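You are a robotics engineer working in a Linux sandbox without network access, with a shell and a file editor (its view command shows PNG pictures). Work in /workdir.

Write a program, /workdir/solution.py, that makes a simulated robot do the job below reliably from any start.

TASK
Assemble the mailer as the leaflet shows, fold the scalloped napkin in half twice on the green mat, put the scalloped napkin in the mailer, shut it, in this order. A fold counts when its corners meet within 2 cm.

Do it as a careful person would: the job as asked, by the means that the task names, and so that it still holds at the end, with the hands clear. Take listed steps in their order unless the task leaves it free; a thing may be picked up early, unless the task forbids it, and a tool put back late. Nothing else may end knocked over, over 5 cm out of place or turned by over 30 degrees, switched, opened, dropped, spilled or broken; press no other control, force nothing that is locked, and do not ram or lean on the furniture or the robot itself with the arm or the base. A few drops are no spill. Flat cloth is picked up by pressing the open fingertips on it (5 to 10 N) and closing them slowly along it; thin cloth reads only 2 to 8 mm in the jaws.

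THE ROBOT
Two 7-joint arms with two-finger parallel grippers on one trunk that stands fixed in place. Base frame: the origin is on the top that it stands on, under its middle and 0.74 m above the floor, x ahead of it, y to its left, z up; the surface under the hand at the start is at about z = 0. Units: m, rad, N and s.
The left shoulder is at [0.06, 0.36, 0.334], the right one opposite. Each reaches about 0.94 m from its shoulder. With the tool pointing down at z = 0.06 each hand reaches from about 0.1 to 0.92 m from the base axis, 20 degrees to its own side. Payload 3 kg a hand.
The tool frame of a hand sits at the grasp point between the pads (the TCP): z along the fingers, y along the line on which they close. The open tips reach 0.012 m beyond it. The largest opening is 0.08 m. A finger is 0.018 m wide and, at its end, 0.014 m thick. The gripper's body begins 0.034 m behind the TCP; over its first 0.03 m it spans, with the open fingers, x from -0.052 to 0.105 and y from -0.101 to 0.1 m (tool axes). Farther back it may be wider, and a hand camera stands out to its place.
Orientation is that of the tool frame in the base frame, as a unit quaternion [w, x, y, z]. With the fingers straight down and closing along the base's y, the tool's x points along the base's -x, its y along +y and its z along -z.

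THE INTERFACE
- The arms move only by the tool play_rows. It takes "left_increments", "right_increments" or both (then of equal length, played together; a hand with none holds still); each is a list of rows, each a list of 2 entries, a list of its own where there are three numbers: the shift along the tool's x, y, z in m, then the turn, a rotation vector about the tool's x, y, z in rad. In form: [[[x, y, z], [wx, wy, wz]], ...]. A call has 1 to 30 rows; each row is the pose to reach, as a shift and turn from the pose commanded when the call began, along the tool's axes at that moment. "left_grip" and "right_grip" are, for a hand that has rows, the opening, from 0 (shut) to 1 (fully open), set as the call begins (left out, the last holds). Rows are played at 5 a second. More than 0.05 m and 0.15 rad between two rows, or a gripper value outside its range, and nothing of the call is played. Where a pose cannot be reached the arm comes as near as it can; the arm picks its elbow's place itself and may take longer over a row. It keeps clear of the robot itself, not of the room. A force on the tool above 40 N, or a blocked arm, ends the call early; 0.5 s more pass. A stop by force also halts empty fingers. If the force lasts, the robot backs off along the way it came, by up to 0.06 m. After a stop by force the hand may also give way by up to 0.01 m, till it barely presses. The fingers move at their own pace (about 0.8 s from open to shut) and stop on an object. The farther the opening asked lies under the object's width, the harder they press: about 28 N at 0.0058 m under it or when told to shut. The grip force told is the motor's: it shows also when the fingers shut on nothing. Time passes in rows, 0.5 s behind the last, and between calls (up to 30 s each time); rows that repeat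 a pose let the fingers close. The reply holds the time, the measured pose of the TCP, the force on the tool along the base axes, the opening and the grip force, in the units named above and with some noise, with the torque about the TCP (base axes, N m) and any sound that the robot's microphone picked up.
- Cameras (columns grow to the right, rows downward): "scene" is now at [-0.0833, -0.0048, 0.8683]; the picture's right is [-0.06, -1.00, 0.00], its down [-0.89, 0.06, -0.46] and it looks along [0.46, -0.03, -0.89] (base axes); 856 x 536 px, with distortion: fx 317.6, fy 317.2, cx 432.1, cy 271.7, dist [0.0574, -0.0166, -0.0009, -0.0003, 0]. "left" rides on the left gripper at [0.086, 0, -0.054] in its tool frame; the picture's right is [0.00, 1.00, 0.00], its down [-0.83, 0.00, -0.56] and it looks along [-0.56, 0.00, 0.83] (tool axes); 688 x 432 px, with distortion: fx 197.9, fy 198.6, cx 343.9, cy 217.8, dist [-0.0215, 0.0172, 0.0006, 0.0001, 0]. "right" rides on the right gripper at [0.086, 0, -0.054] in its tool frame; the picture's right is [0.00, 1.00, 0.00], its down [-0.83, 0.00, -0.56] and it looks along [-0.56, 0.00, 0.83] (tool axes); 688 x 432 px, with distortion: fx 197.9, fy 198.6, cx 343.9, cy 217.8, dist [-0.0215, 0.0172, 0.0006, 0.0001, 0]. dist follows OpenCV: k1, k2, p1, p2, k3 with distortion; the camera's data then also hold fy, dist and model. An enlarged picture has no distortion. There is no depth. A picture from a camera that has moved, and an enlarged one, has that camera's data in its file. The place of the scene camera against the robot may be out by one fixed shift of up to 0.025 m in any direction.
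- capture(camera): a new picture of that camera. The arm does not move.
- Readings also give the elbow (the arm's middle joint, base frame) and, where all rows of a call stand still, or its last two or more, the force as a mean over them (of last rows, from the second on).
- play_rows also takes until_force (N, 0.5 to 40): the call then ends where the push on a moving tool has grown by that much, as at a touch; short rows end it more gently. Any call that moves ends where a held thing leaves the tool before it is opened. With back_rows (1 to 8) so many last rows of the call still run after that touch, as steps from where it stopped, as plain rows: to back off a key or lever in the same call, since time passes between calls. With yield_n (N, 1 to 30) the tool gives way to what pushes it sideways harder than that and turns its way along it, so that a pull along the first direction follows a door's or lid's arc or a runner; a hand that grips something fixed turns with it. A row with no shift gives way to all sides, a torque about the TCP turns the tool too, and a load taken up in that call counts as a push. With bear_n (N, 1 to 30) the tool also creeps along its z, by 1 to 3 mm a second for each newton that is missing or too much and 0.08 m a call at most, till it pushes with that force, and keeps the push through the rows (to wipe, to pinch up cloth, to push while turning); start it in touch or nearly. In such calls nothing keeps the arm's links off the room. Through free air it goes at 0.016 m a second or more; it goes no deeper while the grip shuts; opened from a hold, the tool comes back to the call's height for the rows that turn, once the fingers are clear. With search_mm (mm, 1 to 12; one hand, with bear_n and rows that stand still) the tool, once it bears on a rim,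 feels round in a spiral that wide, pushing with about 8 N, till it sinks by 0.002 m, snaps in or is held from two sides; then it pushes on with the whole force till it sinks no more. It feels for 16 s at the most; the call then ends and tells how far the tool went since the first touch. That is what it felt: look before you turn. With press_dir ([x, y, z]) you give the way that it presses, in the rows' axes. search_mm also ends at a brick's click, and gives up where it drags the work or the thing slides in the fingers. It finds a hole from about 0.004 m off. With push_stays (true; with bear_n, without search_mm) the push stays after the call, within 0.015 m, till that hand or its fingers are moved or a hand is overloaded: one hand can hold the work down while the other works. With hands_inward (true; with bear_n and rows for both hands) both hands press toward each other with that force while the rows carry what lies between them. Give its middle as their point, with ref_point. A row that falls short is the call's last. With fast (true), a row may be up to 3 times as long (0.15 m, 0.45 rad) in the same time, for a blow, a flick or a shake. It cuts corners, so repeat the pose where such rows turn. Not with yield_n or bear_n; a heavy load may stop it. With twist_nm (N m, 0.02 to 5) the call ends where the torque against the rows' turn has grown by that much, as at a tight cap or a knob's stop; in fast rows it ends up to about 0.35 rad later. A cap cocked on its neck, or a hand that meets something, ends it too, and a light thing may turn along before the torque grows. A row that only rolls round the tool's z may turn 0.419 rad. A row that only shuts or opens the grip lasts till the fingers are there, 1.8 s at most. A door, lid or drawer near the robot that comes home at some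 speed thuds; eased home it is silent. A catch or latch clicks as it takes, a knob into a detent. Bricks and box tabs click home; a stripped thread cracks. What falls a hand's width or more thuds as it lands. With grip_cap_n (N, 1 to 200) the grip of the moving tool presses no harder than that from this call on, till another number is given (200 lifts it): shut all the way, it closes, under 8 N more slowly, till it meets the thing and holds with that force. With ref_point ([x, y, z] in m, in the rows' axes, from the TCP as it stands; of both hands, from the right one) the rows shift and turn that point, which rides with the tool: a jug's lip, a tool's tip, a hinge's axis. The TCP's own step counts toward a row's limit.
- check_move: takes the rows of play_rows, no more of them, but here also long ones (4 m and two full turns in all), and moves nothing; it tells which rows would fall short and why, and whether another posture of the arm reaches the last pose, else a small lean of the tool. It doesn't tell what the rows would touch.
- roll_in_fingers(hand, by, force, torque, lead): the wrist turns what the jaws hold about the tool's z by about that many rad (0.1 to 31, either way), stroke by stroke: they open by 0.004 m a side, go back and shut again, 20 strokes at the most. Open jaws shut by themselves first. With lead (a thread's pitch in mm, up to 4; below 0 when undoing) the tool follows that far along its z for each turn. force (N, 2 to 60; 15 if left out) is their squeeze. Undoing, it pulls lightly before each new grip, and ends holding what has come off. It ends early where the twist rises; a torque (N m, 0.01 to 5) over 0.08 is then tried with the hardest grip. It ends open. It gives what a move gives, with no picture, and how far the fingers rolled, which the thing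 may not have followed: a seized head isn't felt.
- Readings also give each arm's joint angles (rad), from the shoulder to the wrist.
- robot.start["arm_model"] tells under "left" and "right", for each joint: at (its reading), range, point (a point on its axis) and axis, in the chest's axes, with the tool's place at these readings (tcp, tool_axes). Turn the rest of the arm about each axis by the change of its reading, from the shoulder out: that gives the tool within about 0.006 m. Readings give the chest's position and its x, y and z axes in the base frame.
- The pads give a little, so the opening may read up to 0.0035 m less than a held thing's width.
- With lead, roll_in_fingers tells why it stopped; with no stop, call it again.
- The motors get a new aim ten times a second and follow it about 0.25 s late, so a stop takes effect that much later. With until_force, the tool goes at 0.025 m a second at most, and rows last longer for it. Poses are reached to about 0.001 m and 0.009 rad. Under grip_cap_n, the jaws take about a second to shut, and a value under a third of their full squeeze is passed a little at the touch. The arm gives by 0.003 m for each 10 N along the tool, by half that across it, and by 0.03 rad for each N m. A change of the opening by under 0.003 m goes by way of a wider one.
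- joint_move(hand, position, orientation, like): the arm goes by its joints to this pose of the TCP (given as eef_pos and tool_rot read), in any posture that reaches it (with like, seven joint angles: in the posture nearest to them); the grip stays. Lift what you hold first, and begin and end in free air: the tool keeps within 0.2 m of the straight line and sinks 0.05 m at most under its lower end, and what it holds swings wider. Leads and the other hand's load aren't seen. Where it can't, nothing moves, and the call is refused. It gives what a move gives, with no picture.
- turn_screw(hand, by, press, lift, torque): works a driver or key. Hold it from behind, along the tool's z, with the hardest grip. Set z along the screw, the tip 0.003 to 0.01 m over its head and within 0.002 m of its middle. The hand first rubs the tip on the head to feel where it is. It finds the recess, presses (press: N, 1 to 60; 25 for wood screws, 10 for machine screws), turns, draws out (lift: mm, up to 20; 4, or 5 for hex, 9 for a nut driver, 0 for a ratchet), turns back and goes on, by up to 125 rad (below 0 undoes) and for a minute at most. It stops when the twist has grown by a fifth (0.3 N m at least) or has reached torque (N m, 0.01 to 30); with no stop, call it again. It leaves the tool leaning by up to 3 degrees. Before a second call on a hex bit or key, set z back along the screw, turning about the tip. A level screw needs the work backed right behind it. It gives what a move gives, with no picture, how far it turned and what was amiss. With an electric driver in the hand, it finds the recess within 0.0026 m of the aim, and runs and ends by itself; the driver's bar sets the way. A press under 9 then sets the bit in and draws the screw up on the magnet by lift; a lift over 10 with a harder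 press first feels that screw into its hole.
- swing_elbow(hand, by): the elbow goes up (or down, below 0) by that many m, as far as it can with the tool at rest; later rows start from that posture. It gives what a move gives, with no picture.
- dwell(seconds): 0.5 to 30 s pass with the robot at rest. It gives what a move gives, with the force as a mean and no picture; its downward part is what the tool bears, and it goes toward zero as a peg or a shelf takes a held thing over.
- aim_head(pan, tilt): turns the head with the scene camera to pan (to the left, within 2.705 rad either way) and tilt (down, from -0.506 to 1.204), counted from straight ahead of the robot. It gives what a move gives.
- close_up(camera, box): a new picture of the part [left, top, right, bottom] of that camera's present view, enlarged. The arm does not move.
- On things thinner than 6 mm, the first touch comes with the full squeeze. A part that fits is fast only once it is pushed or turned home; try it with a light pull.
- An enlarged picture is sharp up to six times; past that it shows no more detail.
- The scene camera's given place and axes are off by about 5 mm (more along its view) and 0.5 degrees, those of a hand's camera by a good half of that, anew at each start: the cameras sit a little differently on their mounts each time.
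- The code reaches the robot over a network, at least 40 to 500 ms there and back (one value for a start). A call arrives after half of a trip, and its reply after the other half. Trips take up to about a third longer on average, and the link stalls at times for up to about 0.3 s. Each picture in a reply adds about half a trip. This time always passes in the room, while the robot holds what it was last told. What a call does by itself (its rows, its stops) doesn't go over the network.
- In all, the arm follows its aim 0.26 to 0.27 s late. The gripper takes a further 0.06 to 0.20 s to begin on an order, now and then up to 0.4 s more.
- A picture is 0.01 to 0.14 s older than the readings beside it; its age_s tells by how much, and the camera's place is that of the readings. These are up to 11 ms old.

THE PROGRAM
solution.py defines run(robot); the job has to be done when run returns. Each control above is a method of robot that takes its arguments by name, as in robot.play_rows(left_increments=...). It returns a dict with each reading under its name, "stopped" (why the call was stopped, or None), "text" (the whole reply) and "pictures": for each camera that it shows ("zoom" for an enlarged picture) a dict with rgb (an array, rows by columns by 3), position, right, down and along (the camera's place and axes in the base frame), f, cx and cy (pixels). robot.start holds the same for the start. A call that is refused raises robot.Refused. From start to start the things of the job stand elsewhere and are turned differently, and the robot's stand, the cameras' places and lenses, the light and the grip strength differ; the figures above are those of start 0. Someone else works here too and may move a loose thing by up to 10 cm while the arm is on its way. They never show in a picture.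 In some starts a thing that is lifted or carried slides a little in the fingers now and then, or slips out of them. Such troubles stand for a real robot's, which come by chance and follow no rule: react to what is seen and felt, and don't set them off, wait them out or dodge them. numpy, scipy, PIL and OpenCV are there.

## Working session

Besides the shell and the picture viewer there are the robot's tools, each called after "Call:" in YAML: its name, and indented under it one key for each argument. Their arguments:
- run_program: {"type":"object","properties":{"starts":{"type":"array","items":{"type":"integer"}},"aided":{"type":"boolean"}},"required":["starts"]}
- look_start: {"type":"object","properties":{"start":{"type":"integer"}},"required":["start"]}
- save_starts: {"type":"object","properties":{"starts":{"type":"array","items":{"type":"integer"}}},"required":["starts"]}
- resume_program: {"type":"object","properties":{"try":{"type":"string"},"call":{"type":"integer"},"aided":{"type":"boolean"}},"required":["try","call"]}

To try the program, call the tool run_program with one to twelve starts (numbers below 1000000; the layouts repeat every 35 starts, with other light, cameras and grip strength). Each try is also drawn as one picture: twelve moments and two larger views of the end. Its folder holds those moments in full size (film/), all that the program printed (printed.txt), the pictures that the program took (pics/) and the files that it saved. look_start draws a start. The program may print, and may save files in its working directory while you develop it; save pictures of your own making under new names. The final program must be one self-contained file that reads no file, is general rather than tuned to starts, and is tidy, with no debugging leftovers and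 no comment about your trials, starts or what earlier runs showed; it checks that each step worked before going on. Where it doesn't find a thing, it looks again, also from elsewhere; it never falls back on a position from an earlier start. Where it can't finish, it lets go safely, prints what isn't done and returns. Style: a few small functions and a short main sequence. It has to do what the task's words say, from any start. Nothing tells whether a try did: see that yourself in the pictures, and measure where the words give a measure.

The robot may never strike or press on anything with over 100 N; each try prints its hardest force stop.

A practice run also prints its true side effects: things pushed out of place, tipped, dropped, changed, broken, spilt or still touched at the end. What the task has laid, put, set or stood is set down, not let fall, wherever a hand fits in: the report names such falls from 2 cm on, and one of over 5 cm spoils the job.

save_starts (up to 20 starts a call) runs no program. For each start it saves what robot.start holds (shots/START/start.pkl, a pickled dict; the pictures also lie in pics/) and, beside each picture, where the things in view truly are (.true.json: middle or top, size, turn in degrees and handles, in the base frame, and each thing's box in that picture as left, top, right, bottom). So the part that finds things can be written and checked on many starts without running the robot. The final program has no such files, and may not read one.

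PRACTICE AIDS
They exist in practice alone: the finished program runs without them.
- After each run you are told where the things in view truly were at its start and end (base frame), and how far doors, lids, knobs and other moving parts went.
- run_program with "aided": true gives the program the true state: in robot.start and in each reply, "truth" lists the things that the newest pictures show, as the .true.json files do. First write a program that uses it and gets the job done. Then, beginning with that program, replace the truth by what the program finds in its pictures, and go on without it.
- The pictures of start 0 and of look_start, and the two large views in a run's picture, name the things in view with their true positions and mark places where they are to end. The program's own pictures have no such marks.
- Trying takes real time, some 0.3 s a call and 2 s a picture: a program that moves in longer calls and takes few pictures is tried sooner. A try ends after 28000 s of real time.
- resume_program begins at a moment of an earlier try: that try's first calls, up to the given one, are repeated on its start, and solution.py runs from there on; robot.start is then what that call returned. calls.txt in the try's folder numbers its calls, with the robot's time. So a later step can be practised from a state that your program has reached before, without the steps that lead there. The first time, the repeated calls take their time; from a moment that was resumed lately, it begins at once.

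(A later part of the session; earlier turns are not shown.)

Call:
run_program:
  starts: [0,1,2,3,4,5,6,7,8,9,10,22]
  aided: true

```text
start 0: the program ran to its end; ended at 138 s after 78 calls; force stops 2, the hardest at 40 N; side effects: none; picture: runs/065_start0/film.png
truly, at the start (base frame, m): mailer middle [0.413, -0.335, 0.002], turned 133.0 degrees; scalloped napkin middle [0.366, 0.079, 0.003], its own corners [[0.237, 0.201, 0.004], [0.243, -0.044, 0.004], [0.49, -0.039, 0.004], [0.484, 0.205, 0.004]], 100% lying open; green mat top [0.37, 0.08, 0.003], turned -90.0 degrees; mailer inside top [0.41, -0.338, 0.003], turned 133.0 degrees; mailer leaflet middle [0.647, 0.063, 0.133], turned -90.0 degrees; mailer left outer wall middle [0.497, -0.425, 0.002], turned to 0.0 degrees (shut 90.0, open 0.0); mailer front wall middle [0.494, -0.26, 0.002], turned to 0.0 degrees (shut 90.0, open 0.0); mailer back wall middle [0.332, -0.41, 0.002], turned to -0.0 degrees (shut 90.0, open 0.0); mailer left wall top middle [0.515, -0.445, 0.002], turned to 0.0 degrees (shut 90.0, open 0.0); mailer right outer wall middle [0.33, -0.245, 0.002], turned to 0.0 degrees (shut 90.0, open 0.0); mailer left inner wall middle [0.534, -0.464, 0.002], turned to 0.0 degrees (shut 90.0, open 0.0); mailer left front ear middle [0.584, -0.358, 0.002], turned to -0.0 degrees (shut 90.0, open 0.0); mailer left back ear middle [0.425, -0.507, 0.002], turned to 0.0 degrees (shut 90.0, open 0.0); mailer right wall top middle [0.311, -0.225, 0.002], turned to 0.0 degrees (shut 90.0, open 0.0); mailer right front ear middle [0.402, -0.163, 0.002], turned to -0.0 degrees (shut 90.0, open 0.0); mailer right back ear middle [0.242, -0.312, 0.002], turned to 0.0 degrees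 (shut 90.0, open 0.0)
truly, at the end (base frame, m): mailer middle [0.413, -0.335, 0.002], turned 133.0 degrees; scalloped napkin middle [0.382, 0.062, 0.018], its own corners [[0.429, 0.095, 0.004], [0.429, -0.01, 0.005], [0.436, -0.013, 0.009], [0.434, -0.001, 0.03]], 20% lying open; green mat top [0.37, 0.08, 0.003], turned -90.0 degrees; mailer inside top [0.41, -0.338, 0.003], turned 133.0 degrees; round seal middle [0.437, 0.375, 0.05], turned -90.0 degrees; mailer front wall middle [0.494, -0.26, 0.002], turned to 0.0 degrees (shut 90.0, open 0.0); mailer right outer wall middle [0.33, -0.245, 0.002], turned to 0.0 degrees (shut 90.0, open 0.0); mailer back wall middle [0.332, -0.41, 0.002], turned to -0.0 degrees (shut 90.0, open 0.0); mailer left outer wall middle [0.497, -0.425, 0.002], turned to 0.0 degrees (shut 90.0, open 0.0); mailer right wall top middle [0.311, -0.225, 0.002], turned to 0.0 degrees (shut 90.0, open 0.0); seal block middle [0.465, 0.375, 0.025], turned -90.0 degrees; mailer left wall top middle [0.515, -0.445, 0.002], turned to 0.0 degrees (shut 90.0, open 0.0); mailer right front ear middle [0.402, -0.163, 0.002], turned to -0.0 degrees (shut 90.0, open 0.0); mailer left front ear middle [0.584, -0.358, 0.002], turned to -0.0 degrees (shut 90.0, open 0.0); teal hemmed napkin middle [0.294, 0.386, 0.002], its own corners [[0.229, 0.443, 0.001], [0.228, 0.438, 0.002], [0.233, 0.439, 0.003], [0.234, 0.441, 0.003]], 27% lying open; mailer right inner wall middle [0.293, -0.206, 0.002], turned to 0.0 degrees (shut 90.0, open 0.0)
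truly, parts that move: mailer left outer wall turns from 90 (shut) to 0 (open) degrees: 0 at the start, 0 to 0 on the way, 0 at the end; mailer front wall turns from 90 (shut) to 0 (open) degrees: 0 at the start, 0 to 0 on the way, 0 at the end; mailer back wall turns from 90 (shut) to 0 (open) degrees: -0 at the start, -0 to -0 on the way, -0 at the end; mailer left wall top turns from 90 (shut) to 0 (open) degrees: 0 at the start, 0 to 0 on the way, 0 at the end; mailer right outer wall turns from 90 (shut) to 0 (open) degrees: 0 at the start, 0 to 0 on the way, 0 at the end; mailer left inner wall turns from 90 (shut) to 0 (open) degrees: 0 at the start, 0 to 0 on the way, 0 at the end; mailer left front ear turns from 90 (shut) to 0 (open) degrees: -0 at the start, -0 to -0 on the way, -0 at the end; mailer left back ear turns from 90 (shut) to 0 (open) degrees: 0 at the start, 0 to 0 on the way, 0 at the end
variant ('R', 'I', 28, 1.5, 40, 0, 60, 18)
r z-0.5/0.1 F12 T-0.01 STOP w1.6 | l z-0.3/0.3 F6 T-0.02 w1.6 | 
#31 half [[93,125,4],[97,-120,4],[103,-116,4],[87,127,5]] span 247
r z-3.4/-0.2 F7 T0.10 w2.7 | 
#51 held [[84,-83,28],[96,-120,4],[103,-118,5],[86,-83,31]] span 47
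#57 quarter [[92,-110,20],[97,-133,4],[103,-134,4],[89,-124,19]] span 31
r z-1.1/0.0 F3 T0.04 STOP w1.9 | #70 up [[73,7,6],[2,-31,179],[3,-32,183],[-3,-20,204]] span 214

#77 laid [[59,15,4],[59,-90,5],[66,-93,9],[64,-81,30]] span 108
stops #13 pinch:7 #66 pinch:7

start 1: the program ran to its end; ended at 109 s after 66 calls; force stops 2, the hardest at 40 N; side effects: none; picture: runs/065_start1/film.png
truly, at the start (base frame, m): mailer middle [0.314, -0.428, 0.002], turned 114.0 degrees; scalloped napkin middle [0.366, 0.029, 0.003], its own corners [[0.238, 0.151, 0.004], [0.244, -0.094, 0.004], [0.49, -0.089, 0.004], [0.484, 0.155, 0.004]], 100% lying open; green mat top [0.37, 0.03, 0.003], turned -90.0 degrees; mailer inside top [0.31, -0.429, 0.003], turned 114.0 degrees; mailer leaflet middle [0.628, 0.073, 0.133], turned -91.0 degrees; mailer front wall middle [0.415, -0.384, 0.002], turned to 0.0 degrees (shut 90.0, open 0.0); mailer right outer wall middle [0.265, -0.316, 0.002], turned to 0.0 degrees (shut 90.0, open 0.0); mailer right front ear middle [0.361, -0.261, 0.002], turned to -0.0 degrees (shut 90.0, open 0.0); mailer left outer wall middle [0.363, -0.54, 0.002], turned to 0.0 degrees (shut 90.0, open 0.0); mailer right wall top middle [0.254, -0.29, 0.002], turned to 0.0 degrees (shut 90.0, open 0.0); mailer left front ear middle [0.468, -0.507, 0.002], turned to -0.0 degrees (shut 90.0, open 0.0); mailer back wall middle [0.213, -0.472, 0.002], turned to -0.0 degrees (shut 90.0, open 0.0); mailer left wall top middle [0.374, -0.565, 0.002], turned to 0.0 degrees (shut 90.0, open 0.0); mailer right inner wall middle [0.243, -0.266, 0.002], turned to 0.0 degrees (shut 90.0, open 0.0); mailer left inner wall middle [0.385, -0.59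, 0.002], turned to 0.0 degrees (shut 90.0, open 0.0); mailer right back ear middle [0.16, -0.349, 0.002], turned to 0.0 degrees (shut 90.0, open 0.0)
truly, at the end (base frame, m): mailer middle [0.314, -0.428, 0.002], turned 114.0 degrees; scalloped napkin middle [0.416, -0.007, 0.008], its own corners [[0.5, 0.088, 0.004], [0.468, -0.089, 0.004], [0.467, -0.092, 0.005], [0.462, -0.079, 0.008]], 35% lying open; green mat top [0.37, 0.03, 0.003], turned -90.0 degrees; mailer inside top [0.31, -0.429, 0.003], turned 114.0 degrees; mailer front wall middle [0.415, -0.384, 0.002], turned to 0.0 degrees (shut 90.0, open 0.0); round seal middle [0.437, 0.325, 0.05], turned -90.0 degrees; mailer right front ear middle [0.361, -0.261, 0.002], turned to -0.0 degrees (shut 90.0, open 0.0); mailer left front ear middle [0.468, -0.507, 0.002], turned to -0.0 degrees (shut 90.0, open 0.0); seal block middle [0.465, 0.325, 0.025], turned -90.0 degrees; mailer right outer wall middle [0.265, -0.316, 0.002], turned to 0.0 degrees (shut 90.0, open 0.0); teal hemmed napkin middle [0.294, 0.336, 0.002], its own corners [[0.229, 0.393, 0.001], [0.228, 0.388, 0.002], [0.233, 0.389, 0.003], [0.234, 0.391, 0.003]], 27% lying open; mailer left outer wall middle [0.363, -0.54, 0.002], turned to 0.0 degrees (shut 90.0, open 0.0); mailer right wall top middle [0.254, -0.29, 0.002], turned to 0.0 degrees (shut 90.0, open 0.0); mailer left wall top middle [0.374, -0.565, 0.002], turned to 0.0 degrees (shut 90.0, open 0.0); mailer right inner wall middle [0.243, -0.266, 0.002], turned to 0.0 degrees (shut 90.0, open 0.0); purple hemmed napkin middle [0.454, 0.481, 0.002], its own corners [[0.391, 0.541, 0.001], [0.39, 0.535, 0.002], [0.395, 0.536, 0.003], [0.396, 0.538, 0.003]], 27% lying open
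truly, parts that move: mailer front wall turns from 90 (shut) to 0 (open) degrees: 0 at the start, 0 to 0 on the way, 0 at the end; mailer right outer wall turns from 90 (shut) to 0 (open) degrees: 0 at the start, 0 to 0 on the way, 0 at the end; mailer right front ear turns from 90 (shut) to 0 (open) degrees: -0 at the start, -0 to -0 on the way, -0 at the end; mailer left outer wall turns from 90 (shut) to 0 (open) degrees: 0 at the start, 0 to 0 on the way, 0 at the end; mailer right wall top turns from 90 (shut) to 0 (open) degrees: 0 at the start, 0 to 0 on the way, 0 at the end; mailer left front ear turns from 90 (shut) to 0 (open) degrees: -0 at the start, -0 to -0 on the way, -0 at the end; mailer back wall turns from 90 (shut) to 0 (open) degrees: -0 at the start, -0 to -0 on the way, -0 at the end; mailer left wall top turns from 90 (shut) to 0 (open) degrees: 0 at the start, 0 to 0 on the way, 0 at the end
variant ('L', 'I', 28, 1.5, 40, 1, 46, 12)
r z-0.6/0.1 F12 T-0.12 w0.1 | r z-0.7/-0.3 F51 T-0.49 w1.6 | STOP w1.7 | 
#37 half [[94,124,4],[97,-120,4],[96,-123,5],[94,121,5]] span 247
l z-4.2/-0.2 F8 T0.01 w6.6 | 
#58 held [[127,59,4],[98,-119,4],[97,-122,5],[89,-87,39]] span 183
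#65 quarter [[130,58,4],[98,-119,4],[97,-122,5],[92,-109,8]] span 183
stops #23 touch:3 #25 touch:3

start 2: the program ran to its end; ended at 100 s after 53 calls; force stops 3, the hardest at 40 N; side effects: none; picture: runs/065_start2/film.png
truly, at the start (base frame, m): mailer middle [0.329, -0.228, 0.002], turned 70.0 degrees; scalloped napkin middle [0.366, 0.179, 0.003], its own corners [[0.238, 0.3, 0.004], [0.243, 0.056, 0.004], [0.49, 0.06, 0.004], [0.484, 0.305, 0.004]], 100% lying open; green mat top [0.37, 0.18, 0.003], turned -90.0 degrees; mailer inside top [0.325, -0.227, 0.003], turned 70.0 degrees; mailer leaflet middle [0.628, 0.223, 0.133], turned -88.0 degrees; mailer front wall middle [0.433, -0.266, 0.002], turned to 0.0 degrees (shut 90.0, open 0.0); mailer left front ear middle [0.385, -0.391, 0.002], turned to -0.0 degrees (shut 90.0, open 0.0); mailer right front ear middle [0.478, -0.14, 0.002], turned to -0.0 degrees (shut 90.0, open 0.0); mailer left outer wall middle [0.287, -0.343, 0.002], turned to 0.0 degrees (shut 90.0, open 0.0); mailer right outer wall middle [0.371, -0.113, 0.002], turned to 0.0 degrees (shut 90.0, open 0.0); mailer left wall top middle [0.277, -0.369, 0.002], turned to 0.0 degrees (shut 90.0, open 0.0); mailer right wall top middle [0.381, -0.087, 0.002], turned to 0.0 degrees (shut 90.0, open 0.0); mailer left inner wall middle [0.268, -0.394, 0.002], turned to 0.0 degrees (shut 90.0, open 0.0); round seal middle [0.437, 0.475, 0.05], turned -90.0 degrees; mailer right inner wall middle [0.39, -0.062, 0.002], turned to 0.0 degrees (shut 90.0, open 0.0); seal block middle [0.465, 0.475, 0.025], turned -90.0 degrees
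truly, at the end (base frame, m): mailer middle [0.329, -0.228, 0.002], turned 70.0 degrees; scalloped napkin middle [0.416, 0.127, 0.007], its own corners [[0.504, 0.224, 0.004], [0.469, 0.046, 0.004], [0.467, 0.043, 0.005], [0.461, 0.053, 0.006]], 37% lying open; green mat top [0.37, 0.18, 0.003], turned -90.0 degrees; mailer inside top [0.325, -0.227, 0.003], turned 70.0 degrees; mailer front wall middle [0.433, -0.266, 0.002], turned to 0.0 degrees (shut 90.0, open 0.0); round seal middle [0.437, 0.475, 0.05], turned -90.0 degrees; mailer right front ear middle [0.478, -0.14, 0.002], turned to -0.0 degrees (shut 90.0, open 0.0); mailer right outer wall middle [0.371, -0.113, 0.002], turned to 0.0 degrees (shut 90.0, open 0.0); mailer right wall top middle [0.381, -0.087, 0.002], turned to 0.0 degrees (shut 90.0, open 0.0); seal block middle [0.465, 0.475, 0.025], turned -90.0 degrees; mailer right inner wall middle [0.39, -0.062, 0.002], turned to 0.0 degrees (shut 90.0, open 0.0); teal hemmed napkin middle [0.295, 0.485, 0.002], its own corners [[0.229, 0.543, 0.001], [0.228, 0.538, 0.002], [0.233, 0.538, 0.003], [0.234, 0.541, 0.003]], 27% lying open; mailer left front ear middle [0.385, -0.391, 0.002], turned to -0.0 degrees (shut 90.0, open 0.0); mailer left outer wall middle [0.287, -0.343, 0.002], turned to 0.0 degrees (shut 90.0, open 0.0); mailer back wall middle [0.225, -0.19, 0.002], turned to -0.0 degrees (shut 90.0, open 0.0); mailer left wall top middle [0.277, -0.369, 0.002], turned to 0.0 degrees (shut 90.0, open 0.0)
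truly, parts that move: mailer front wall turns from 90 (shut) to 0 (open) degrees: 0 at the start, 0 to 0 on the way, 0 at the end; mailer left front ear turns from 90 (shut) to 0 (open) degrees: -0 at the start, -0 to -0 on the way, -0 at the end; mailer right front ear turns from 90 (shut) to 0 (open) degrees: -0 at the start, -0 to -0 on the way, -0 at the end; mailer left outer wall turns from 90 (shut) to 0 (open) degrees: 0 at the start, 0 to 0 on the way, 0 at the end; mailer right outer wall turns from 90 (shut) to 0 (open) degrees: 0 at the start, 0 to 0 on the way, 0 at the end; mailer left wall top turns from 90 (shut) to 0 (open) degrees: 0 at the start, 0 to 0 on the way, 0 at the end; mailer right wall top turns from 90 (shut) to 0 (open) degrees: 0 at the start, 0 to 0 on the way, 0 at the end; mailer left inner wall turns from 90 (shut) to 0 (open) degrees: 0 at the start, 0 to 0 on the way, 0 at the end
variant ('L', 'I', 20, 2, 40, 0, 60, 18)
r z-1.7/0.1 F4 T-0.02 w1.8 | STOP w1.7 | 
#33 half [[94,123,4],[99,-122,4],[93,-127,5],[91,117,5]] span 250
l z-0.7/-0.2 F7 T0.02 STOP w1.5 | 
#46 held [[136,57,4],[100,-119,4],[97,-121,5],[91,-114,12]] span 182
#52 quarter [[134,44,4],[99,-134,4],[97,-137,5],[91,-127,6]] span 185
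stops #21 touch:3 #22 touch:3 #42 pinch:6

start 3: the program ran to its end; ended at 91 s after 55 calls; force stops 0; side effects: none; picture: runs/065_start3/film.png
truly, at the start (base frame, m): mailer middle [0.299, -0.195, 0.002], turned 82.0 degrees; scalloped napkin middle [0.366, 0.179, 0.003], its own corners [[0.238, 0.3, 0.004], [0.243, 0.056, 0.004], [0.49, 0.06, 0.004], [0.484, 0.305, 0.004]], 100% lying open; green mat top [0.37, 0.18, 0.003], turned -90.0 degrees; mailer inside top [0.295, -0.194, 0.003], turned 82.0 degrees; mailer leaflet middle [0.642, 0.195, 0.133], turned -91.0 degrees; mailer front wall middle [0.408, -0.211, 0.002], turned to 0.0 degrees (shut 90.0, open 0.0); mailer left front ear middle [0.388, -0.343, 0.002], turned to -0.0 degrees (shut 90.0, open 0.0); round seal middle [0.437, 0.475, 0.05], turned -90.0 degrees; mailer right front ear middle [0.427, -0.078, 0.002], turned to -0.0 degrees (shut 90.0, open 0.0); mailer left outer wall middle [0.282, -0.316, 0.002], turned to 0.0 degrees (shut 90.0, open 0.0); seal block middle [0.465, 0.475, 0.025], turned -90.0 degrees; mailer left wall top middle [0.278, -0.343, 0.002], turned to 0.0 degrees (shut 90.0, open 0.0); mailer left inner wall middle [0.274, -0.37, 0.002], turned to 0.0 degrees (shut 90.0, open 0.0); mailer right outer wall middle [0.317, -0.074, 0.002], turned to 0.0 degrees (shut 90.0, open 0.0); mailer right wall top middle [0.321, -0.046, 0.002], turned to 0.0 degrees (shut 90.0, open 0.0); mailer right inner wall middle [0.325, -0.02, 0.002], turned to 0.0 degrees (shut 90.0, open 0.0)
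truly, at the end (base frame, m): mailer middle [0.299, -0.195, 0.002], turned 82.0 degrees; scalloped napkin middle [0.418, 0.145, 0.008], its own corners [[0.498, 0.252, 0.007], [0.467, 0.063, 0.004], [0.467, 0.056, 0.005], [0.45, 0.066, 0.013]], 37% lying open; green mat top [0.37, 0.18, 0.003], turned -90.0 degrees; mailer inside top [0.295, -0.194, 0.003], turned 82.0 degrees; mailer front wall middle [0.408, -0.211, 0.002], turned to 0.0 degrees (shut 90.0, open 0.0); round seal middle [0.437, 0.475, 0.05], turned -90.0 degrees; mailer left front ear middle [0.388, -0.343, 0.002], turned to -0.0 degrees (shut 90.0, open 0.0); mailer right front ear middle [0.427, -0.078, 0.002], turned to -0.0 degrees (shut 90.0, open 0.0); seal block middle [0.465, 0.475, 0.025], turned -90.0 degrees; mailer left outer wall middle [0.282, -0.316, 0.002], turned to 0.0 degrees (shut 90.0, open 0.0); teal hemmed napkin middle [0.295, 0.485, 0.002], its own corners [[0.229, 0.543, 0.001], [0.228, 0.538, 0.002], [0.233, 0.538, 0.003], [0.234, 0.541, 0.003]], 27% lying open; mailer right outer wall middle [0.317, -0.074, 0.002], turned to 0.0 degrees (shut 90.0, open 0.0); mailer left wall top middle [0.278, -0.343, 0.002], turned to 0.0 degrees (shut 90.0, open 0.0); mailer right wall top middle [0.321, -0.046, 0.002], turned to 0.0 degrees (shut 90.0, open 0.0); mailer left inner wall middle [0.274, -0.37, 0.002], turned to 0.0 degrees (shut 90.0, open 0.0); purple hemmed napkin middle [0.455, 0.63, 0.002], its own corners [[0.391, 0.691, 0.001], [0.39, 0.685, 0.002], [0.395, 0.686, 0.003], [0.396, 0.688, 0.003]], 27% lying open
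truly, parts that move: mailer front wall turns from 90 (shut) to 0 (open) degrees: 0 at the start, 0 to 0 on the way, 0 at the end; mailer left front ear turns from 90 (shut) to 0 (open) degrees: -0 at the start, -0 to -0 on the way, -0 at the end; mailer right front ear turns from 90 (shut) to 0 (open) degrees: -0 at the start, -0 to -0 on the way, -0 at the end; mailer left outer wall turns from 90 (shut) to 0 (open) degrees: 0 at the start, 0 to 0 on the way, 0 at the end; mailer left wall top turns from 90 (shut) to 0 (open) degrees: 0 at the start, 0 to 0 on the way, 0 at the end; mailer left inner wall turns from 90 (shut) to 0 (open) degrees: 0 at the start, 0 to 0 on the way, 0 at the end; mailer right outer wall turns from 90 (shut) to 0 (open) degrees: 0 at the start, 0 to 0 on the way, 0 at the end; mailer right wall top turns from 90 (shut) to 0 (open) degrees: 0 at the start, 0 to 0 on the way, 0 at the end
variant ('R', 'I', 20, 2, 30, 1, 46, 12)
r z-0.8/0.0 F3 T0.00 w2.2 | l z0.5/0.2 F6 T0.04 w1.8 | 
#28 half [[94,125,4],[96,-120,4],[94,-121,5],[93,123,5]] span 246
r z-4.3/0.0 F6 T0.03 w1.6 | 
#47 held [[128,70,5],[97,-117,4],[97,-124,5],[86,-102,20]] span 196
#54 quarter [[128,72,7],[97,-117,4],[97,-124,5],[80,-114,13]] span 198
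stops

start 4: the program ran to its end; ended at 90 s after 54 calls; force stops 0; side effects: none; picture: runs/065_start4/film.png
truly, at the start (base frame, m): mailer middle [0.274, -0.28, 0.002], turned -156.0 degrees; scalloped napkin middle [0.316, 0.129, 0.003], its own corners [[0.187, 0.251, 0.004], [0.193, 0.006, 0.004], [0.44, 0.011, 0.004], [0.434, 0.255, 0.004]], 100% lying open; green mat top [0.32, 0.13, 0.003], turned -90.0 degrees; mailer inside top [0.275, -0.283, 0.003], turned -156.0 degrees; mailer leaflet middle [0.594, 0.118, 0.133], turned -89.0 degrees; mailer left lid wing middle [0.46, -0.443, 0.002], turned to 0.0 degrees (shut 90.0, open 0.0); mailer left back ear middle [0.44, -0.325, 0.002], turned to 0.0 degrees (shut 90.0, open 0.0); mailer left inner wall middle [0.435, -0.208, 0.002], turned to 0.0 degrees (shut 90.0, open 0.0); mailer left wall top middle [0.411, -0.219, 0.002], turned to 0.0 degrees (shut 90.0, open 0.0); mailer lid middle [0.362, -0.48, 0.002], turned to 0.0 degrees (shut 90.0, open 0.0); mailer left outer wall middle [0.386, -0.23, 0.002], turned to 0.0 degrees (shut 90.0, open 0.0); mailer back wall middle [0.318, -0.381, 0.002], turned to -0.0 degrees (shut 90.0, open 0.0); mailer tuck flap middle [0.405, -0.577, 0.002], turned to 0.0 degrees (shut 90.0, open 0.0); mailer left front ear middle [0.352, -0.125, 0.002], turned to -0.0 degrees (shut 90.0, open 0.0); mailer right lid wing middle [0.269, -0.528, 0.002], turned to 0.0 degrees (shut 90.0, open 0.0)
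truly, at the end (base frame, m): mailer middle [0.274, -0.28, 0.002], turned -156.0 degrees; scalloped napkin middle [0.366, 0.089, 0.008], its own corners [[0.461, 0.171, 0.004], [0.416, 0.012, 0.004], [0.418, 0.012, 0.004], [0.411, 0.012, 0.008]], 35% lying open; green mat top [0.32, 0.13, 0.003], turned -90.0 degrees; mailer inside top [0.275, -0.283, 0.003], turned -156.0 degrees; round seal middle [0.387, 0.425, 0.05], turned -90.0 degrees; mailer left wall top middle [0.411, -0.219, 0.002], turned to 0.0 degrees (shut 90.0, open 0.0); mailer left outer wall middle [0.386, -0.23, 0.002], turned to 0.0 degrees (shut 90.0, open 0.0); mailer left back ear middle [0.44, -0.325, 0.002], turned to 0.0 degrees (shut 90.0, open 0.0); mailer left inner wall middle [0.435, -0.208, 0.002], turned to 0.0 degrees (shut 90.0, open 0.0); seal block middle [0.415, 0.425, 0.025], turned -90.0 degrees; mailer back wall middle [0.318, -0.381, 0.002], turned to -0.0 degrees (shut 90.0, open 0.0); mailer left front ear middle [0.352, -0.125, 0.002], turned to -0.0 degrees (shut 90.0, open 0.0); mailer left lid wing middle [0.46, -0.443, 0.002], turned to 0.0 degrees (shut 90.0, open 0.0); teal hemmed napkin middle [0.244, 0.436, 0.002], its own corners [[0.179, 0.493, 0.001], [0.178, 0.488, 0.002], [0.183, 0.489, 0.003], [0.184, 0.491, 0.003]], 27% lying open; purple hemmed napkin middle [0.404, 0.581, 0.002], its own corners [[0.341, 0.641, 0.001], [0.34, 0.635, 0.002], [0.345, 0.636, 0.003], [0.345, 0.638, 0.003]], 27% lying open; mailer front wall middle [0.229, -0.179, 0.002], turned to 0.0 degrees (shut 90.0, open 0.0)
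truly, parts that move: mailer left lid wing turns from 90 (shut) to 0 (open) degrees: 0 at the start, 0 to 0 on the way, 0 at the end; mailer left back ear turns from 90 (shut) to 0 (open) degrees: 0 at the start, 0 to 0 on the way, 0 at the end; mailer left inner wall turns from 90 (shut) to 0 (open) degrees: 0 at the start, 0 to 0 on the way, 0 at the end; mailer left wall top turns from 90 (shut) to 0 (open) degrees: 0 at the start, 0 to 0 on the way, 0 at the end; mailer lid turns from 90 (shut) to 0 (open) degrees: 0 at the start, 0 to 0 on the way, 0 at the end; mailer left outer wall turns from 90 (shut) to 0 (open) degrees: 0 at the start, 0 to 0 on the way, 0 at the end; mailer back wall turns from 90 (shut) to 0 (open) degrees: -0 at the start, -0 to -0 on the way, -0 at the end; mailer tuck flap turns from 90 (shut) to 0 (open) degrees: 0 at the start, 0 to 0 on the way, 0 at the end
variant ('R', 'I', 14, 2.5, 40, 0, 76, 26)
r z-2.9/-0.1 F14 T-0.17 w1.7 | l z-0.7/0.1 F4 T-0.01 w1.7 | 
#31 half [[94,123,4],[95,-122,4],[96,-122,4],[92,122,5]] span 245
r z-2.0/0.0 F7 T0.09 w1.5 | 
#47 held [[141,38,5],[96,-118,4],[98,-118,4],[93,-119,15]] span 164
#53 quarter [[141,41,4],[96,-118,4],[98,-118,4],[91,-118,8]] span 167
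stops

start 5: the program ran to its end; ended at 95 s after 54 calls; force stops 3, the hardest at 47 N; side effects: none; picture: runs/065_start5/film.png
truly, at the start (base frame, m): mailer middle [0.286, -0.244, 0.002], turned -179.0 degrees; scalloped napkin middle [0.366, 0.129, 0.003], its own corners [[0.238, 0.25, 0.004], [0.243, 0.006, 0.004], [0.49, 0.01, 0.004], [0.484, 0.255, 0.004]], 100% lying open; green mat top [0.37, 0.13, 0.003], turned -90.0 degrees; mailer inside top [0.286, -0.248, 0.003], turned -179.0 degrees; mailer leaflet middle [0.64, 0.131, 0.133], turned -88.0 degrees; mailer left back ear middle [0.422, -0.35, 0.002], turned to 0.0 degrees (shut 90.0, open 0.0); mailer left lid wing middle [0.396, -0.466, 0.002], turned to 0.0 degrees (shut 90.0, open 0.0); mailer left inner wall middle [0.463, -0.24, 0.002], turned to 0.0 degrees (shut 90.0, open 0.0); mailer left wall top middle [0.436, -0.24, 0.002], turned to 0.0 degrees (shut 90.0, open 0.0); mailer left outer wall middle [0.409, -0.241, 0.002], turned to 0.0 degrees (shut 90.0, open 0.0); mailer back wall middle [0.289, -0.355, 0.002], turned to -0.0 degrees (shut 90.0, open 0.0); round seal middle [0.437, 0.425, 0.05], turned -90.0 degrees; mailer lid middle [0.291, -0.463, 0.002], turned to 0.0 degrees (shut 90.0, open 0.0); seal block middle [0.465, 0.425, 0.025], turned -90.0 degrees; mailer left front ear middle [0.417, -0.132, 0.002], turned to -0.0 degrees (shut 90.0, open 0.0); mailer tuck flap middle [0.293, -0.569, 0.002], turned to 0.0 degrees (shut 90.0, open 0.0)
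truly, at the end (base frame, m): mailer middle [0.286, -0.244, 0.002], turned -179.0 degrees; scalloped napkin middle [0.414, 0.089, 0.007], its own corners [[0.501, 0.193, 0.004], [0.457, 0.005, 0.004], [0.466, 0.006, 0.004], [0.457, 0.007, 0.007]], 37% lying open; green mat top [0.37, 0.13, 0.003], turned -90.0 degrees; mailer inside top [0.286, -0.248, 0.003], turned -179.0 degrees; mailer left outer wall middle [0.409, -0.241, 0.002], turned to 0.0 degrees (shut 90.0, open 0.0); mailer left wall top middle [0.436, -0.24, 0.002], turned to 0.0 degrees (shut 90.0, open 0.0); mailer left inner wall middle [0.463, -0.24, 0.002], turned to 0.0 degrees (shut 90.0, open 0.0); mailer left back ear middle [0.422, -0.35, 0.002], turned to 0.0 degrees (shut 90.0, open 0.0); round seal middle [0.437, 0.425, 0.05], turned -90.0 degrees; mailer left front ear middle [0.417, -0.132, 0.002], turned to -0.0 degrees (shut 90.0, open 0.0); seal block middle [0.465, 0.425, 0.025], turned -90.0 degrees; mailer back wall middle [0.289, -0.355, 0.002], turned to -0.0 degrees (shut 90.0, open 0.0); teal hemmed napkin middle [0.295, 0.435, 0.002], its own corners [[0.229, 0.493, 0.001], [0.228, 0.488, 0.002], [0.233, 0.488, 0.003], [0.234, 0.491, 0.003]], 27% lying open; mailer front wall middle [0.284, -0.134, 0.002], turned to 0.0 degrees (shut 90.0, open 0.0); mailer left lid wing middle [0.396, -0.466, 0.002], turned to 0.0 degrees (shut 90.0, open 0.0); purple hemmed napkin middle [0.455, 0.58, 0.002], its own corners [[0.391, 0.641, 0.001], [0.39, 0.635, 0.002], [0.395, 0.636, 0.003], [0.396, 0.638, 0.003]], 27% lying open
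truly, parts that move: mailer left back ear turns from 90 (shut) to 0 (open) degrees: 0 at the start, 0 to 0 on the way, 0 at the end; mailer left lid wing turns from 90 (shut) to 0 (open) degrees: 0 at the start, 0 to 0 on the way, 0 at the end; mailer left inner wall turns from 90 (shut) to 0 (open) degrees: 0 at the start, 0 to 0 on the way, 0 at the end; mailer left wall top turns from 90 (shut) to 0 (open) degrees: 0 at the start, 0 to 0 on the way, 0 at the end; mailer left outer wall turns from 90 (shut) to 0 (open) degrees: 0 at the start, 0 to 0 on the way, 0 at the end; mailer back wall turns from 90 (shut) to 0 (open) degrees: -0 at the start, -0 to -0 on the way, -0 at the end; mailer lid turns from 90 (shut) to 0 (open) degrees: 0 at the start, 0 to 0 on the way, 0 at the end; mailer left front ear turns from 90 (shut) to 0 (open) degrees: -0 at the start, -0 to -0 on the way, -0 at the end
variant ('L', 'I', 14, 2.5, 30, 0, 0, 0)
r z-0.9/0.1 F3 T-0.10 w1.5 | STOP w1.7 | 
#33 half [[96,118,4],[88,-125,4],[91,-127,4],[96,117,5]] span 245
l z-1.7/0.1 F6 T0.08 STOP w1.8 | 
#47 held [[130,65,5],[88,-125,4],[96,-124,4],[90,-118,17]] span 195
#53 quarter [[131,63,4],[87,-125,4],[96,-124,4],[87,-123,7]] span 193
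stops #20 touch:3 #21 touch:3 #43 pinch:6

start 6: the program ran to its end; ended at 122 s after 74 calls; force stops 4, the hardest at 40 N; side effects: none; picture: runs/065_start6/film.png
truly, at the start (base frame, m): mailer middle [0.263, -0.292, 0.002], turned 84.0 degrees; scalloped napkin middle [0.316, 0.079, 0.003], its own corners [[0.188, 0.2, 0.004], [0.193, -0.044, 0.004], [0.44, -0.04, 0.004], [0.434, 0.205, 0.004]], 100% lying open; green mat top [0.32, 0.08, 0.003], turned -90.0 degrees; mailer inside top [0.259, -0.292, 0.003], turned 84.0 degrees; mailer leaflet middle [0.599, 0.01, 0.133], turned -90.0 degrees; mailer front wall middle [0.373, -0.304, 0.002], turned to 0.0 degrees (shut 90.0, open 0.0); mailer left front ear middle [0.358, -0.437, 0.002], turned to -0.0 degrees (shut 90.0, open 0.0); mailer right front ear middle [0.386, -0.171, 0.002], turned to -0.0 degrees (shut 90.0, open 0.0); mailer left outer wall middle [0.25, -0.414, 0.002], turned to 0.0 degrees (shut 90.0, open 0.0); mailer right inner wall middle [0.281, -0.117, 0.002], turned to 0.0 degrees (shut 90.0, open 0.0); mailer left wall top middle [0.247, -0.442, 0.002], turned to 0.0 degrees (shut 90.0, open 0.0); mailer right wall top middle [0.279, -0.143, 0.002], turned to 0.0 degrees (shut 90.0, open 0.0); mailer left inner wall middle [0.245, -0.468, 0.002], turned to 0.0 degrees (shut 90.0, open 0.0); mailer right outer wall middle [0.276, -0.171, 0.002], turned to 0.0 degrees (shut 90.0, open 0.0); mailer back wall middle [0.153, -0.281, 0.002], turned to -0.0 degrees (shut 90.0, open 0.0)
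truly, at the end (base frame, m): mailer middle [0.263, -0.292, 0.002], turned 84.0 degrees; scalloped napkin middle [0.364, 0.042, 0.009], its own corners [[0.448, 0.123, 0.004], [0.415, -0.032, 0.004], [0.418, -0.037, 0.005], [0.407, -0.035, 0.017]], 35% lying open; green mat top [0.32, 0.08, 0.003], turned -90.0 degrees; mailer inside top [0.259, -0.292, 0.003], turned 84.0 degrees; round seal middle [0.387, 0.375, 0.05], turned -90.0 degrees; mailer front wall middle [0.373, -0.304, 0.002], turned to 0.0 degrees (shut 90.0, open 0.0); seal block middle [0.415, 0.375, 0.025], turned -90.0 degrees; mailer left front ear middle [0.358, -0.437, 0.002], turned to -0.0 degrees (shut 90.0, open 0.0); mailer right front ear middle [0.386, -0.171, 0.002], turned to -0.0 degrees (shut 90.0, open 0.0); teal hemmed napkin middle [0.245, 0.385, 0.002], its own corners [[0.179, 0.443, 0.001], [0.178, 0.438, 0.002], [0.183, 0.438, 0.003], [0.184, 0.441, 0.003]], 27% lying open; mailer left outer wall middle [0.25, -0.414, 0.002], turned to 0.0 degrees (shut 90.0, open 0.0); purple hemmed napkin middle [0.405, 0.53, 0.002], its own corners [[0.341, 0.591, 0.001], [0.34, 0.585, 0.002], [0.345, 0.586, 0.003], [0.346, 0.588, 0.003]], 27% lying open; mailer right outer wall middle [0.276, -0.171, 0.002], turned to 0.0 degrees (shut 90.0, open 0.0); mailer left wall top middle [0.247, -0.442, 0.002], turned to 0.0 degrees (shut 90.0, open 0.0); mailer right wall top middle [0.279, -0.143, 0.002], turned to 0.0 degrees (shut 90.0, open 0.0); mailer left inner wall middle [0.245, -0.468, 0.002], turned to 0.0 degrees (shut 90.0, open 0.0)
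truly, parts that move: mailer front wall turns from 90 (shut) to 0 (open) degrees: 0 at the start, 0 to 0 on the way, 0 at the end; mailer left front ear turns from 90 (shut) to 0 (open) degrees: -0 at the start, -0 to -0 on the way, -0 at the end; mailer right front ear turns from 90 (shut) to 0 (open) degrees: -0 at the start, -0 to -0 on the way, -0 at the end; mailer left outer wall turns from 90 (shut) to 0 (open) degrees: 0 at the start, 0 to 0 on the way, 0 at the end; mailer right inner wall turns from 90 (shut) to 0 (open) degrees: 0 at the start, 0 to 0 on the way, 0 at the end; mailer left wall top turns from 90 (shut) to 0 (open) degrees: 0 at the start, 0 to 0 on the way, 0 at the end; mailer right wall top turns from 90 (shut) to 0 (open) degrees: 0 at the start, 0 to 0 on the way, 0 at the end; mailer left inner wall turns from 90 (shut) to 0 (open) degrees: 0 at the start, 0 to 0 on the way, 0 at the end
variant ('R', 'Y', 28, 1.5, 40, 0, 60, 18)
STOP w0.0 | r z-1.4/0.1 F8 T-0.06 STOP w0.0 | r z-0.7/0.0 F11 T0.04 STOP w1.6 | l z-1.0/0.1 F4 T-0.05 w1.8 | 
#47 half [[88,122,4],[92,-123,4],[96,-123,5],[90,121,4]] span 245
r z-3.7/-0.2 F6 T0.15 w7.2 | 
#67 held [[126,45,4],[94,-111,4],[99,-111,5],[75,-70,22]] span 159
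#73 quarter [[128,43,4],[95,-112,4],[98,-117,5],[87,-115,17]] span 164
stops #13 touch:3 #14 touch:3 #22 pinch:7 #29 pinch:7

start 7: the program ran to its end; ended at 84 s after 50 calls; force stops 1, the hardest at 40 N; side effects: none; picture: runs/065_start7/film.png
truly, at the start (base frame, m): mailer middle [0.352, -0.278, 0.002], turned 118.0 degrees; scalloped napkin middle [0.316, 0.129, 0.003], its own corners [[0.187, 0.251, 0.004], [0.193, 0.006, 0.004], [0.44, 0.011, 0.004], [0.434, 0.255, 0.004]], 100% lying open; green mat top [0.32, 0.13, 0.003], turned -90.0 degrees; mailer inside top [0.348, -0.28, 0.003], turned 118.0 degrees; mailer leaflet middle [0.582, 0.169, 0.133], turned -87.0 degrees; mailer left front ear middle [0.511, -0.345, 0.002], turned to -0.0 degrees (shut 90.0, open 0.0); mailer left outer wall middle [0.41, -0.386, 0.002], turned to 0.0 degrees (shut 90.0, open 0.0); mailer left wall top middle [0.422, -0.41, 0.002], turned to 0.0 degrees (shut 90.0, open 0.0); mailer left inner wall middle [0.435, -0.434, 0.002], turned to 0.0 degrees (shut 90.0, open 0.0); mailer front wall middle [0.449, -0.226, 0.002], turned to 0.0 degrees (shut 90.0, open 0.0); mailer left back ear middle [0.318, -0.447, 0.002], turned to 0.0 degrees (shut 90.0, open 0.0); mailer back wall middle [0.254, -0.33, 0.002], turned to -0.0 degrees (shut 90.0, open 0.0); mailer right front ear middle [0.386, -0.108, 0.002], turned to -0.0 degrees (shut 90.0, open 0.0); mailer right outer wall middle [0.295, -0.17, 0.002], turned to 0.0 degrees (shut 90.0, open 0.0); round seal middle [0.387, 0.425, 0.05], turned -90.0 degrees; seal block middle [0.415, 0.425, 0.025], turned -90.0 degrees
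truly, at the end (base frame, m): mailer middle [0.352, -0.278, 0.002], turned 118.0 degrees; scalloped napkin middle [0.366, 0.096, 0.008], its own corners [[0.453, 0.193, 0.004], [0.419, 0.014, 0.004], [0.42, 0.016, 0.005], [0.412, 0.024, 0.006]], 35% lying open; green mat top [0.32, 0.13, 0.003], turned -90.0 degrees; mailer inside top [0.348, -0.28, 0.003], turned 118.0 degrees; round seal middle [0.387, 0.425, 0.05], turned -90.0 degrees; mailer front wall middle [0.449, -0.226, 0.002], turned to 0.0 degrees (shut 90.0, open 0.0); mailer left outer wall middle [0.41, -0.386, 0.002], turned to 0.0 degrees (shut 90.0, open 0.0); mailer left front ear middle [0.511, -0.345, 0.002], turned to -0.0 degrees (shut 90.0, open 0.0); seal block middle [0.415, 0.425, 0.025], turned -90.0 degrees; mailer left wall top middle [0.422, -0.41, 0.002], turned to 0.0 degrees (shut 90.0, open 0.0); mailer right outer wall middle [0.295, -0.17, 0.002], turned to 0.0 degrees (shut 90.0, open 0.0); mailer left inner wall middle [0.435, -0.434, 0.002], turned to 0.0 degrees (shut 90.0, open 0.0); mailer right front ear middle [0.386, -0.108, 0.002], turned to -0.0 degrees (shut 90.0, open 0.0); mailer back wall middle [0.254, -0.33, 0.002], turned to -0.0 degrees (shut 90.0, open 0.0); mailer right wall top middle [0.282, -0.146, 0.002], turned to 0.0 degrees (shut 90.0, open 0.0); teal hemmed napkin middle [0.244, 0.436, 0.002], its own corners [[0.179, 0.493, 0.001], [0.178, 0.488, 0.002], [0.183, 0.489, 0.003], [0.184, 0.491, 0.003]], 27% lying open
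truly, parts that move: mailer left front ear turns from 90 (shut) to 0 (open) degrees: -0 at the start, -0 to -0 on the way, -0 at the end; mailer left outer wall turns from 90 (shut) to 0 (open) degrees: 0 at the start, 0 to 0 on the way, 0 at the end; mailer left wall top turns from 90 (shut) to 0 (open) degrees: 0 at the start, 0 to 0 on the way, 0 at the end; mailer left inner wall turns from 90 (shut) to 0 (open) degrees: 0 at the start, 0 to 0 on the way, 0 at the end; mailer front wall turns from 90 (shut) to 0 (open) degrees: 0 at the start, 0 to 0 on the way, 0 at the end; mailer left back ear turns from 90 (shut) to 0 (open) degrees: 0 at the start, 0 to 0 on the way, 0 at the end; mailer back wall turns from 90 (shut) to 0 (open) degrees: -0 at the start, -0 to -0 on the way, -0 at the end; mailer right front ear turns from 90 (shut) to 0 (open) degrees: -0 at the start, -0 to -0 on the way, -0 at the end
variant ('L', 'Y', 20, 2, 40, 0, 46, 12)
r z-0.7/0.1 F4 T0.04 w1.5 | l z-1.2/0.2 F3 T0.00 w1.7 | 
#29 half [[92,126,4],[98,-118,4],[97,-118,5],[88,126,5]] span 244
l z-1.9/-0.2 F22 T-0.29 STOP w1.7 | 
#43 held [[133,63,4],[99,-116,4],[100,-114,5],[93,-106,13]] span 182
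#49 quarter [[133,63,4],[99,-116,4],[100,-114,5],[92,-106,6]] span 182
stops #39 pinch:6

start 8: the program ran to its end; ended at 101 s after 56 calls; force stops 4, the hardest at 40 N; side effects: none; picture: runs/065_start8/film.png
truly, at the start (base frame, m): mailer middle [0.394, -0.209, 0.002], turned 87.0 degrees; scalloped napkin middle [0.366, 0.229, 0.003], its own corners [[0.237, 0.351, 0.004], [0.243, 0.106, 0.004], [0.49, 0.111, 0.004], [0.484, 0.355, 0.004]], 100% lying open; green mat top [0.37, 0.23, 0.003], turned -90.0 degrees; mailer inside top [0.39, -0.209, 0.003], turned 87.0 degrees; mailer leaflet middle [0.631, 0.242, 0.133], turned -88.0 degrees; mailer front wall middle [0.505, -0.215, 0.002], turned to 0.0 degrees (shut 90.0, open 0.0); mailer left front ear middle [0.497, -0.349, 0.002], turned to -0.0 degrees (shut 90.0, open 0.0); mailer left outer wall middle [0.388, -0.331, 0.002], turned to 0.0 degrees (shut 90.0, open 0.0); mailer right front ear middle [0.511, -0.081, 0.002], turned to -0.0 degrees (shut 90.0, open 0.0); mailer left wall top middle [0.387, -0.359, 0.002], turned to 0.0 degrees (shut 90.0, open 0.0); mailer left inner wall middle [0.385, -0.386, 0.002], turned to 0.0 degrees (shut 90.0, open 0.0); mailer right outer wall middle [0.401, -0.087, 0.002], turned to 0.0 degrees (shut 90.0, open 0.0); mailer right wall top middle [0.402, -0.059, 0.002], turned to 0.0 degrees (shut 90.0, open 0.0); mailer back wall middle [0.284, -0.203, 0.002], turned to -0.0 degrees (shut 90.0, open 0.0); mailer right inner wall middle [0.404, -0.033, 0.002], turned to 0.0 degrees (shut 90.0, open 0.0); round seal middle [0.437, 0.525, 0.05], turned -90.0 degrees
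truly, at the end (base frame, m): mailer middle [0.394, -0.209, 0.002], turned 87.0 degrees; scalloped napkin middle [0.419, 0.194, 0.009], its own corners [[0.505, 0.282, 0.005], [0.468, 0.115, 0.004], [0.481, 0.117, 0.004], [0.452, 0.124, 0.023]], 36% lying open; green mat top [0.37, 0.23, 0.003], turned -90.0 degrees; mailer inside top [0.39, -0.209, 0.003], turned 87.0 degrees; mailer right outer wall middle [0.401, -0.087, 0.002], turned to 0.0 degrees (shut 90.0, open 0.0); round seal middle [0.437, 0.525, 0.05], turned -90.0 degrees; mailer front wall middle [0.505, -0.215, 0.002], turned to 0.0 degrees (shut 90.0, open 0.0); mailer right wall top middle [0.402, -0.059, 0.002], turned to 0.0 degrees (shut 90.0, open 0.0); mailer right front ear middle [0.511, -0.081, 0.002], turned to -0.0 degrees (shut 90.0, open 0.0); mailer right inner wall middle [0.404, -0.033, 0.002], turned to 0.0 degrees (shut 90.0, open 0.0); mailer back wall middle [0.284, -0.203, 0.002], turned to -0.0 degrees (shut 90.0, open 0.0); seal block middle [0.465, 0.525, 0.025], turned -90.0 degrees; mailer right back ear middle [0.292, -0.07, 0.002], turned to 0.0 degrees (shut 90.0, open 0.0); mailer left outer wall middle [0.388, -0.331, 0.002], turned to 0.0 degrees (shut 90.0, open 0.0); teal hemmed napkin middle [0.294, 0.536, 0.002], its own corners [[0.229, 0.593, 0.001], [0.228, 0.588, 0.002], [0.233, 0.589, 0.003], [0.234, 0.591, 0.003]], 27% lying open; mailer left wall top middle [0.387, -0.359, 0.002], turned to 0.0 degrees (shut 90.0, open 0.0)
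truly, parts that move: mailer front wall turns from 90 (shut) to 0 (open) degrees: 0 at the start, 0 to 0 on the way, 0 at the end; mailer left front ear turns from 90 (shut) to 0 (open) degrees: -0 at the start, -0 to -0 on the way, -0 at the end; mailer left outer wall turns from 90 (shut) to 0 (open) degrees: 0 at the start, 0 to 0 on the way, 0 at the end; mailer right front ear turns from 90 (shut) to 0 (open) degrees: -0 at the start, -0 to -0 on the way, -0 at the end; mailer left wall top turns from 90 (shut) to 0 (open) degrees: 0 at the start, 0 to 0 on the way, 0 at the end; mailer left inner wall turns from 90 (shut) to 0 (open) degrees: 0 at the start, 0 to 0 on the way, 0 at the end; mailer right outer wall turns from 90 (shut) to 0 (open) degrees: 0 at the start, 0 to 0 on the way, 0 at the end; mailer right wall top turns from 90 (shut) to 0 (open) degrees: 0 at the start, 0 to 0 on the way, 0 at the end
variant ('L', 'I', 28, 0, 40, 0, 60, 18)
r z-2.4/0.1 F5 T0.01 w1.5 | STOP w1.8 | 
#33 half [[94,124,4],[98,-121,4],[104,-118,5],[89,126,5]] span 247
l z-3.0/-0.5 F50 T0.97 STOP w1.8 | 
#49 held [[130,53,4],[98,-115,4],[112,-106,4],[86,-74,21]] span 171
#55 quarter [[135,52,5],[98,-115,4],[111,-113,4],[82,-106,23]] span 171
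stops #21 touch:3 #22 touch:3 #41 touch:3 #45 pinch:6

start 9: the program ran to its end; ended at 128 s after 80 calls; force stops 2, the hardest at 40 N; side effects: none; picture: runs/065_start9/film.png
truly, at the start (base frame, m): mailer middle [0.337, -0.364, 0.002], turned 120.0 degrees; scalloped napkin middle [0.316, 0.129, 0.003], its own corners [[0.187, 0.251, 0.004], [0.193, 0.006, 0.004], [0.44, 0.011, 0.004], [0.434, 0.255, 0.004]], 100% lying open; green mat top [0.32, 0.13, 0.003], turned -90.0 degrees; mailer inside top [0.333, -0.366, 0.003], turned 120.0 degrees; mailer leaflet middle [0.588, 0.126, 0.133], turned -91.0 degrees; mailer left inner wall middle [0.424, -0.518, 0.002], turned to 0.0 degrees (shut 90.0, open 0.0); mailer left wall top middle [0.411, -0.495, 0.002], turned to 0.0 degrees (shut 90.0, open 0.0); mailer left outer wall middle [0.397, -0.471, 0.002], turned to 0.0 degrees (shut 90.0, open 0.0); mailer left front ear middle [0.498, -0.427, 0.002], turned to -0.0 degrees (shut 90.0, open 0.0); mailer left back ear middle [0.308, -0.534, 0.002], turned to 0.0 degrees (shut 90.0, open 0.0); mailer front wall middle [0.433, -0.31, 0.002], turned to 0.0 degrees (shut 90.0, open 0.0); mailer back wall middle [0.24, -0.419, 0.002], turned to -0.0 degrees (shut 90.0, open 0.0); mailer right outer wall middle [0.276, -0.258, 0.002], turned to 0.0 degrees (shut 90.0, open 0.0); mailer lid middle [0.146, -0.472, 0.002], turned to 0.0 degrees (shut 90.0, open 0.0); mailer right front ear middle [0.366, -0.194, 0.002], turned to -0.0 degrees (shut 90.0, open 0.0); mailer right wall top middle [0.263, -0.234, 0.002], turned to 0.0 degrees (shut 90.0, open 0.0)
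truly, at the end (base frame, m): mailer middle [0.337, -0.364, 0.002], turned 120.0 degrees; scalloped napkin middle [0.336, 0.107, 0.015], its own corners [[0.39, 0.057, 0.032], [0.379, 0.057, 0.004], [0.387, 0.054, 0.014], [0.385, 0.048, 0.025]], 21% lying open; green mat top [0.32, 0.13, 0.003], turned -90.0 degrees; mailer inside top [0.333, -0.366, 0.003], turned 120.0 degrees; mailer front wall middle [0.433, -0.31, 0.002], turned to 0.0 degrees (shut 90.0, open 0.0); round seal middle [0.387, 0.425, 0.05], turned -90.0 degrees; mailer right front ear middle [0.366, -0.194, 0.002], turned to -0.0 degrees (shut 90.0, open 0.0); seal block middle [0.415, 0.425, 0.025], turned -90.0 degrees; mailer right outer wall middle [0.276, -0.258, 0.002], turned to 0.0 degrees (shut 90.0, open 0.0); mailer right wall top middle [0.263, -0.234, 0.002], turned to 0.0 degrees (shut 90.0, open 0.0); mailer left front ear middle [0.498, -0.427, 0.002], turned to -0.0 degrees (shut 90.0, open 0.0); mailer right inner wall middle [0.25, -0.21, 0.002], turned to 0.0 degrees (shut 90.0, open 0.0); teal hemmed napkin middle [0.244, 0.436, 0.002], its own corners [[0.179, 0.493, 0.001], [0.178, 0.488, 0.002], [0.183, 0.489, 0.003], [0.184, 0.491, 0.003]], 27% lying open; purple hemmed napkin middle [0.404, 0.581, 0.002], its own corners [[0.341, 0.641, 0.001], [0.34, 0.635, 0.002], [0.345, 0.636, 0.003], [0.345, 0.638, 0.003]], 27% lying open; mailer left outer wall middle [0.397, -0.471, 0.002], turned to 0.0 degrees (shut 90.0, open 0.0); mailer left wall top middle [0.411, -0.495, 0.002], turned to 0.0 degrees (shut 90.0, open 0.0)
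truly, parts that move: mailer left inner wall turns from 90 (shut) to 0 (open) degrees: 0 at the start, 0 to 0 on the way, 0 at the end; mailer left wall top turns from 90 (shut) to 0 (open) degrees: 0 at the start, 0 to 0 on the way, 0 at the end; mailer left outer wall turns from 90 (shut) to 0 (open) degrees: 0 at the start, 0 to 0 on the way, 0 at the end; mailer left front ear turns from 90 (shut) to 0 (open) degrees: -0 at the start, -0 to -0 on the way, -0 at the end; mailer left back ear turns from 90 (shut) to 0 (open) degrees: 0 at the start, 0 to 0 on the way, 0 at the end; mailer front wall turns from 90 (shut) to 0 (open) degrees: 0 at the start, 0 to 0 on the way, 0 at the end; mailer back wall turns from 90 (shut) to 0 (open) degrees: -0 at the start, -0 to -0 on the way, -0 at the end; mailer right outer wall turns from 90 (shut) to 0 (open) degrees: 0 at the start, 0 to 0 on the way, 0 at the end
variant ('R', 'I', 20, 3, 50, 0, 76, 26)
r z-1.3/0.1 F3 T-0.03 w1.6 | l z-2.0/0.2 F3 T-0.00 w1.9 | 
#31 half [[90,125,4],[97,-120,4],[98,-120,5],[89,124,5]] span 245
r z-4.3/0.3 F7 T-0.13 w3.2 | 
#50 held [[88,-79,17],[97,-117,4],[100,-116,5],[89,-82,28]] span 43
#56 quarter [[94,-113,21],[97,-117,4],[100,-116,5],[94,-120,16]] span 18
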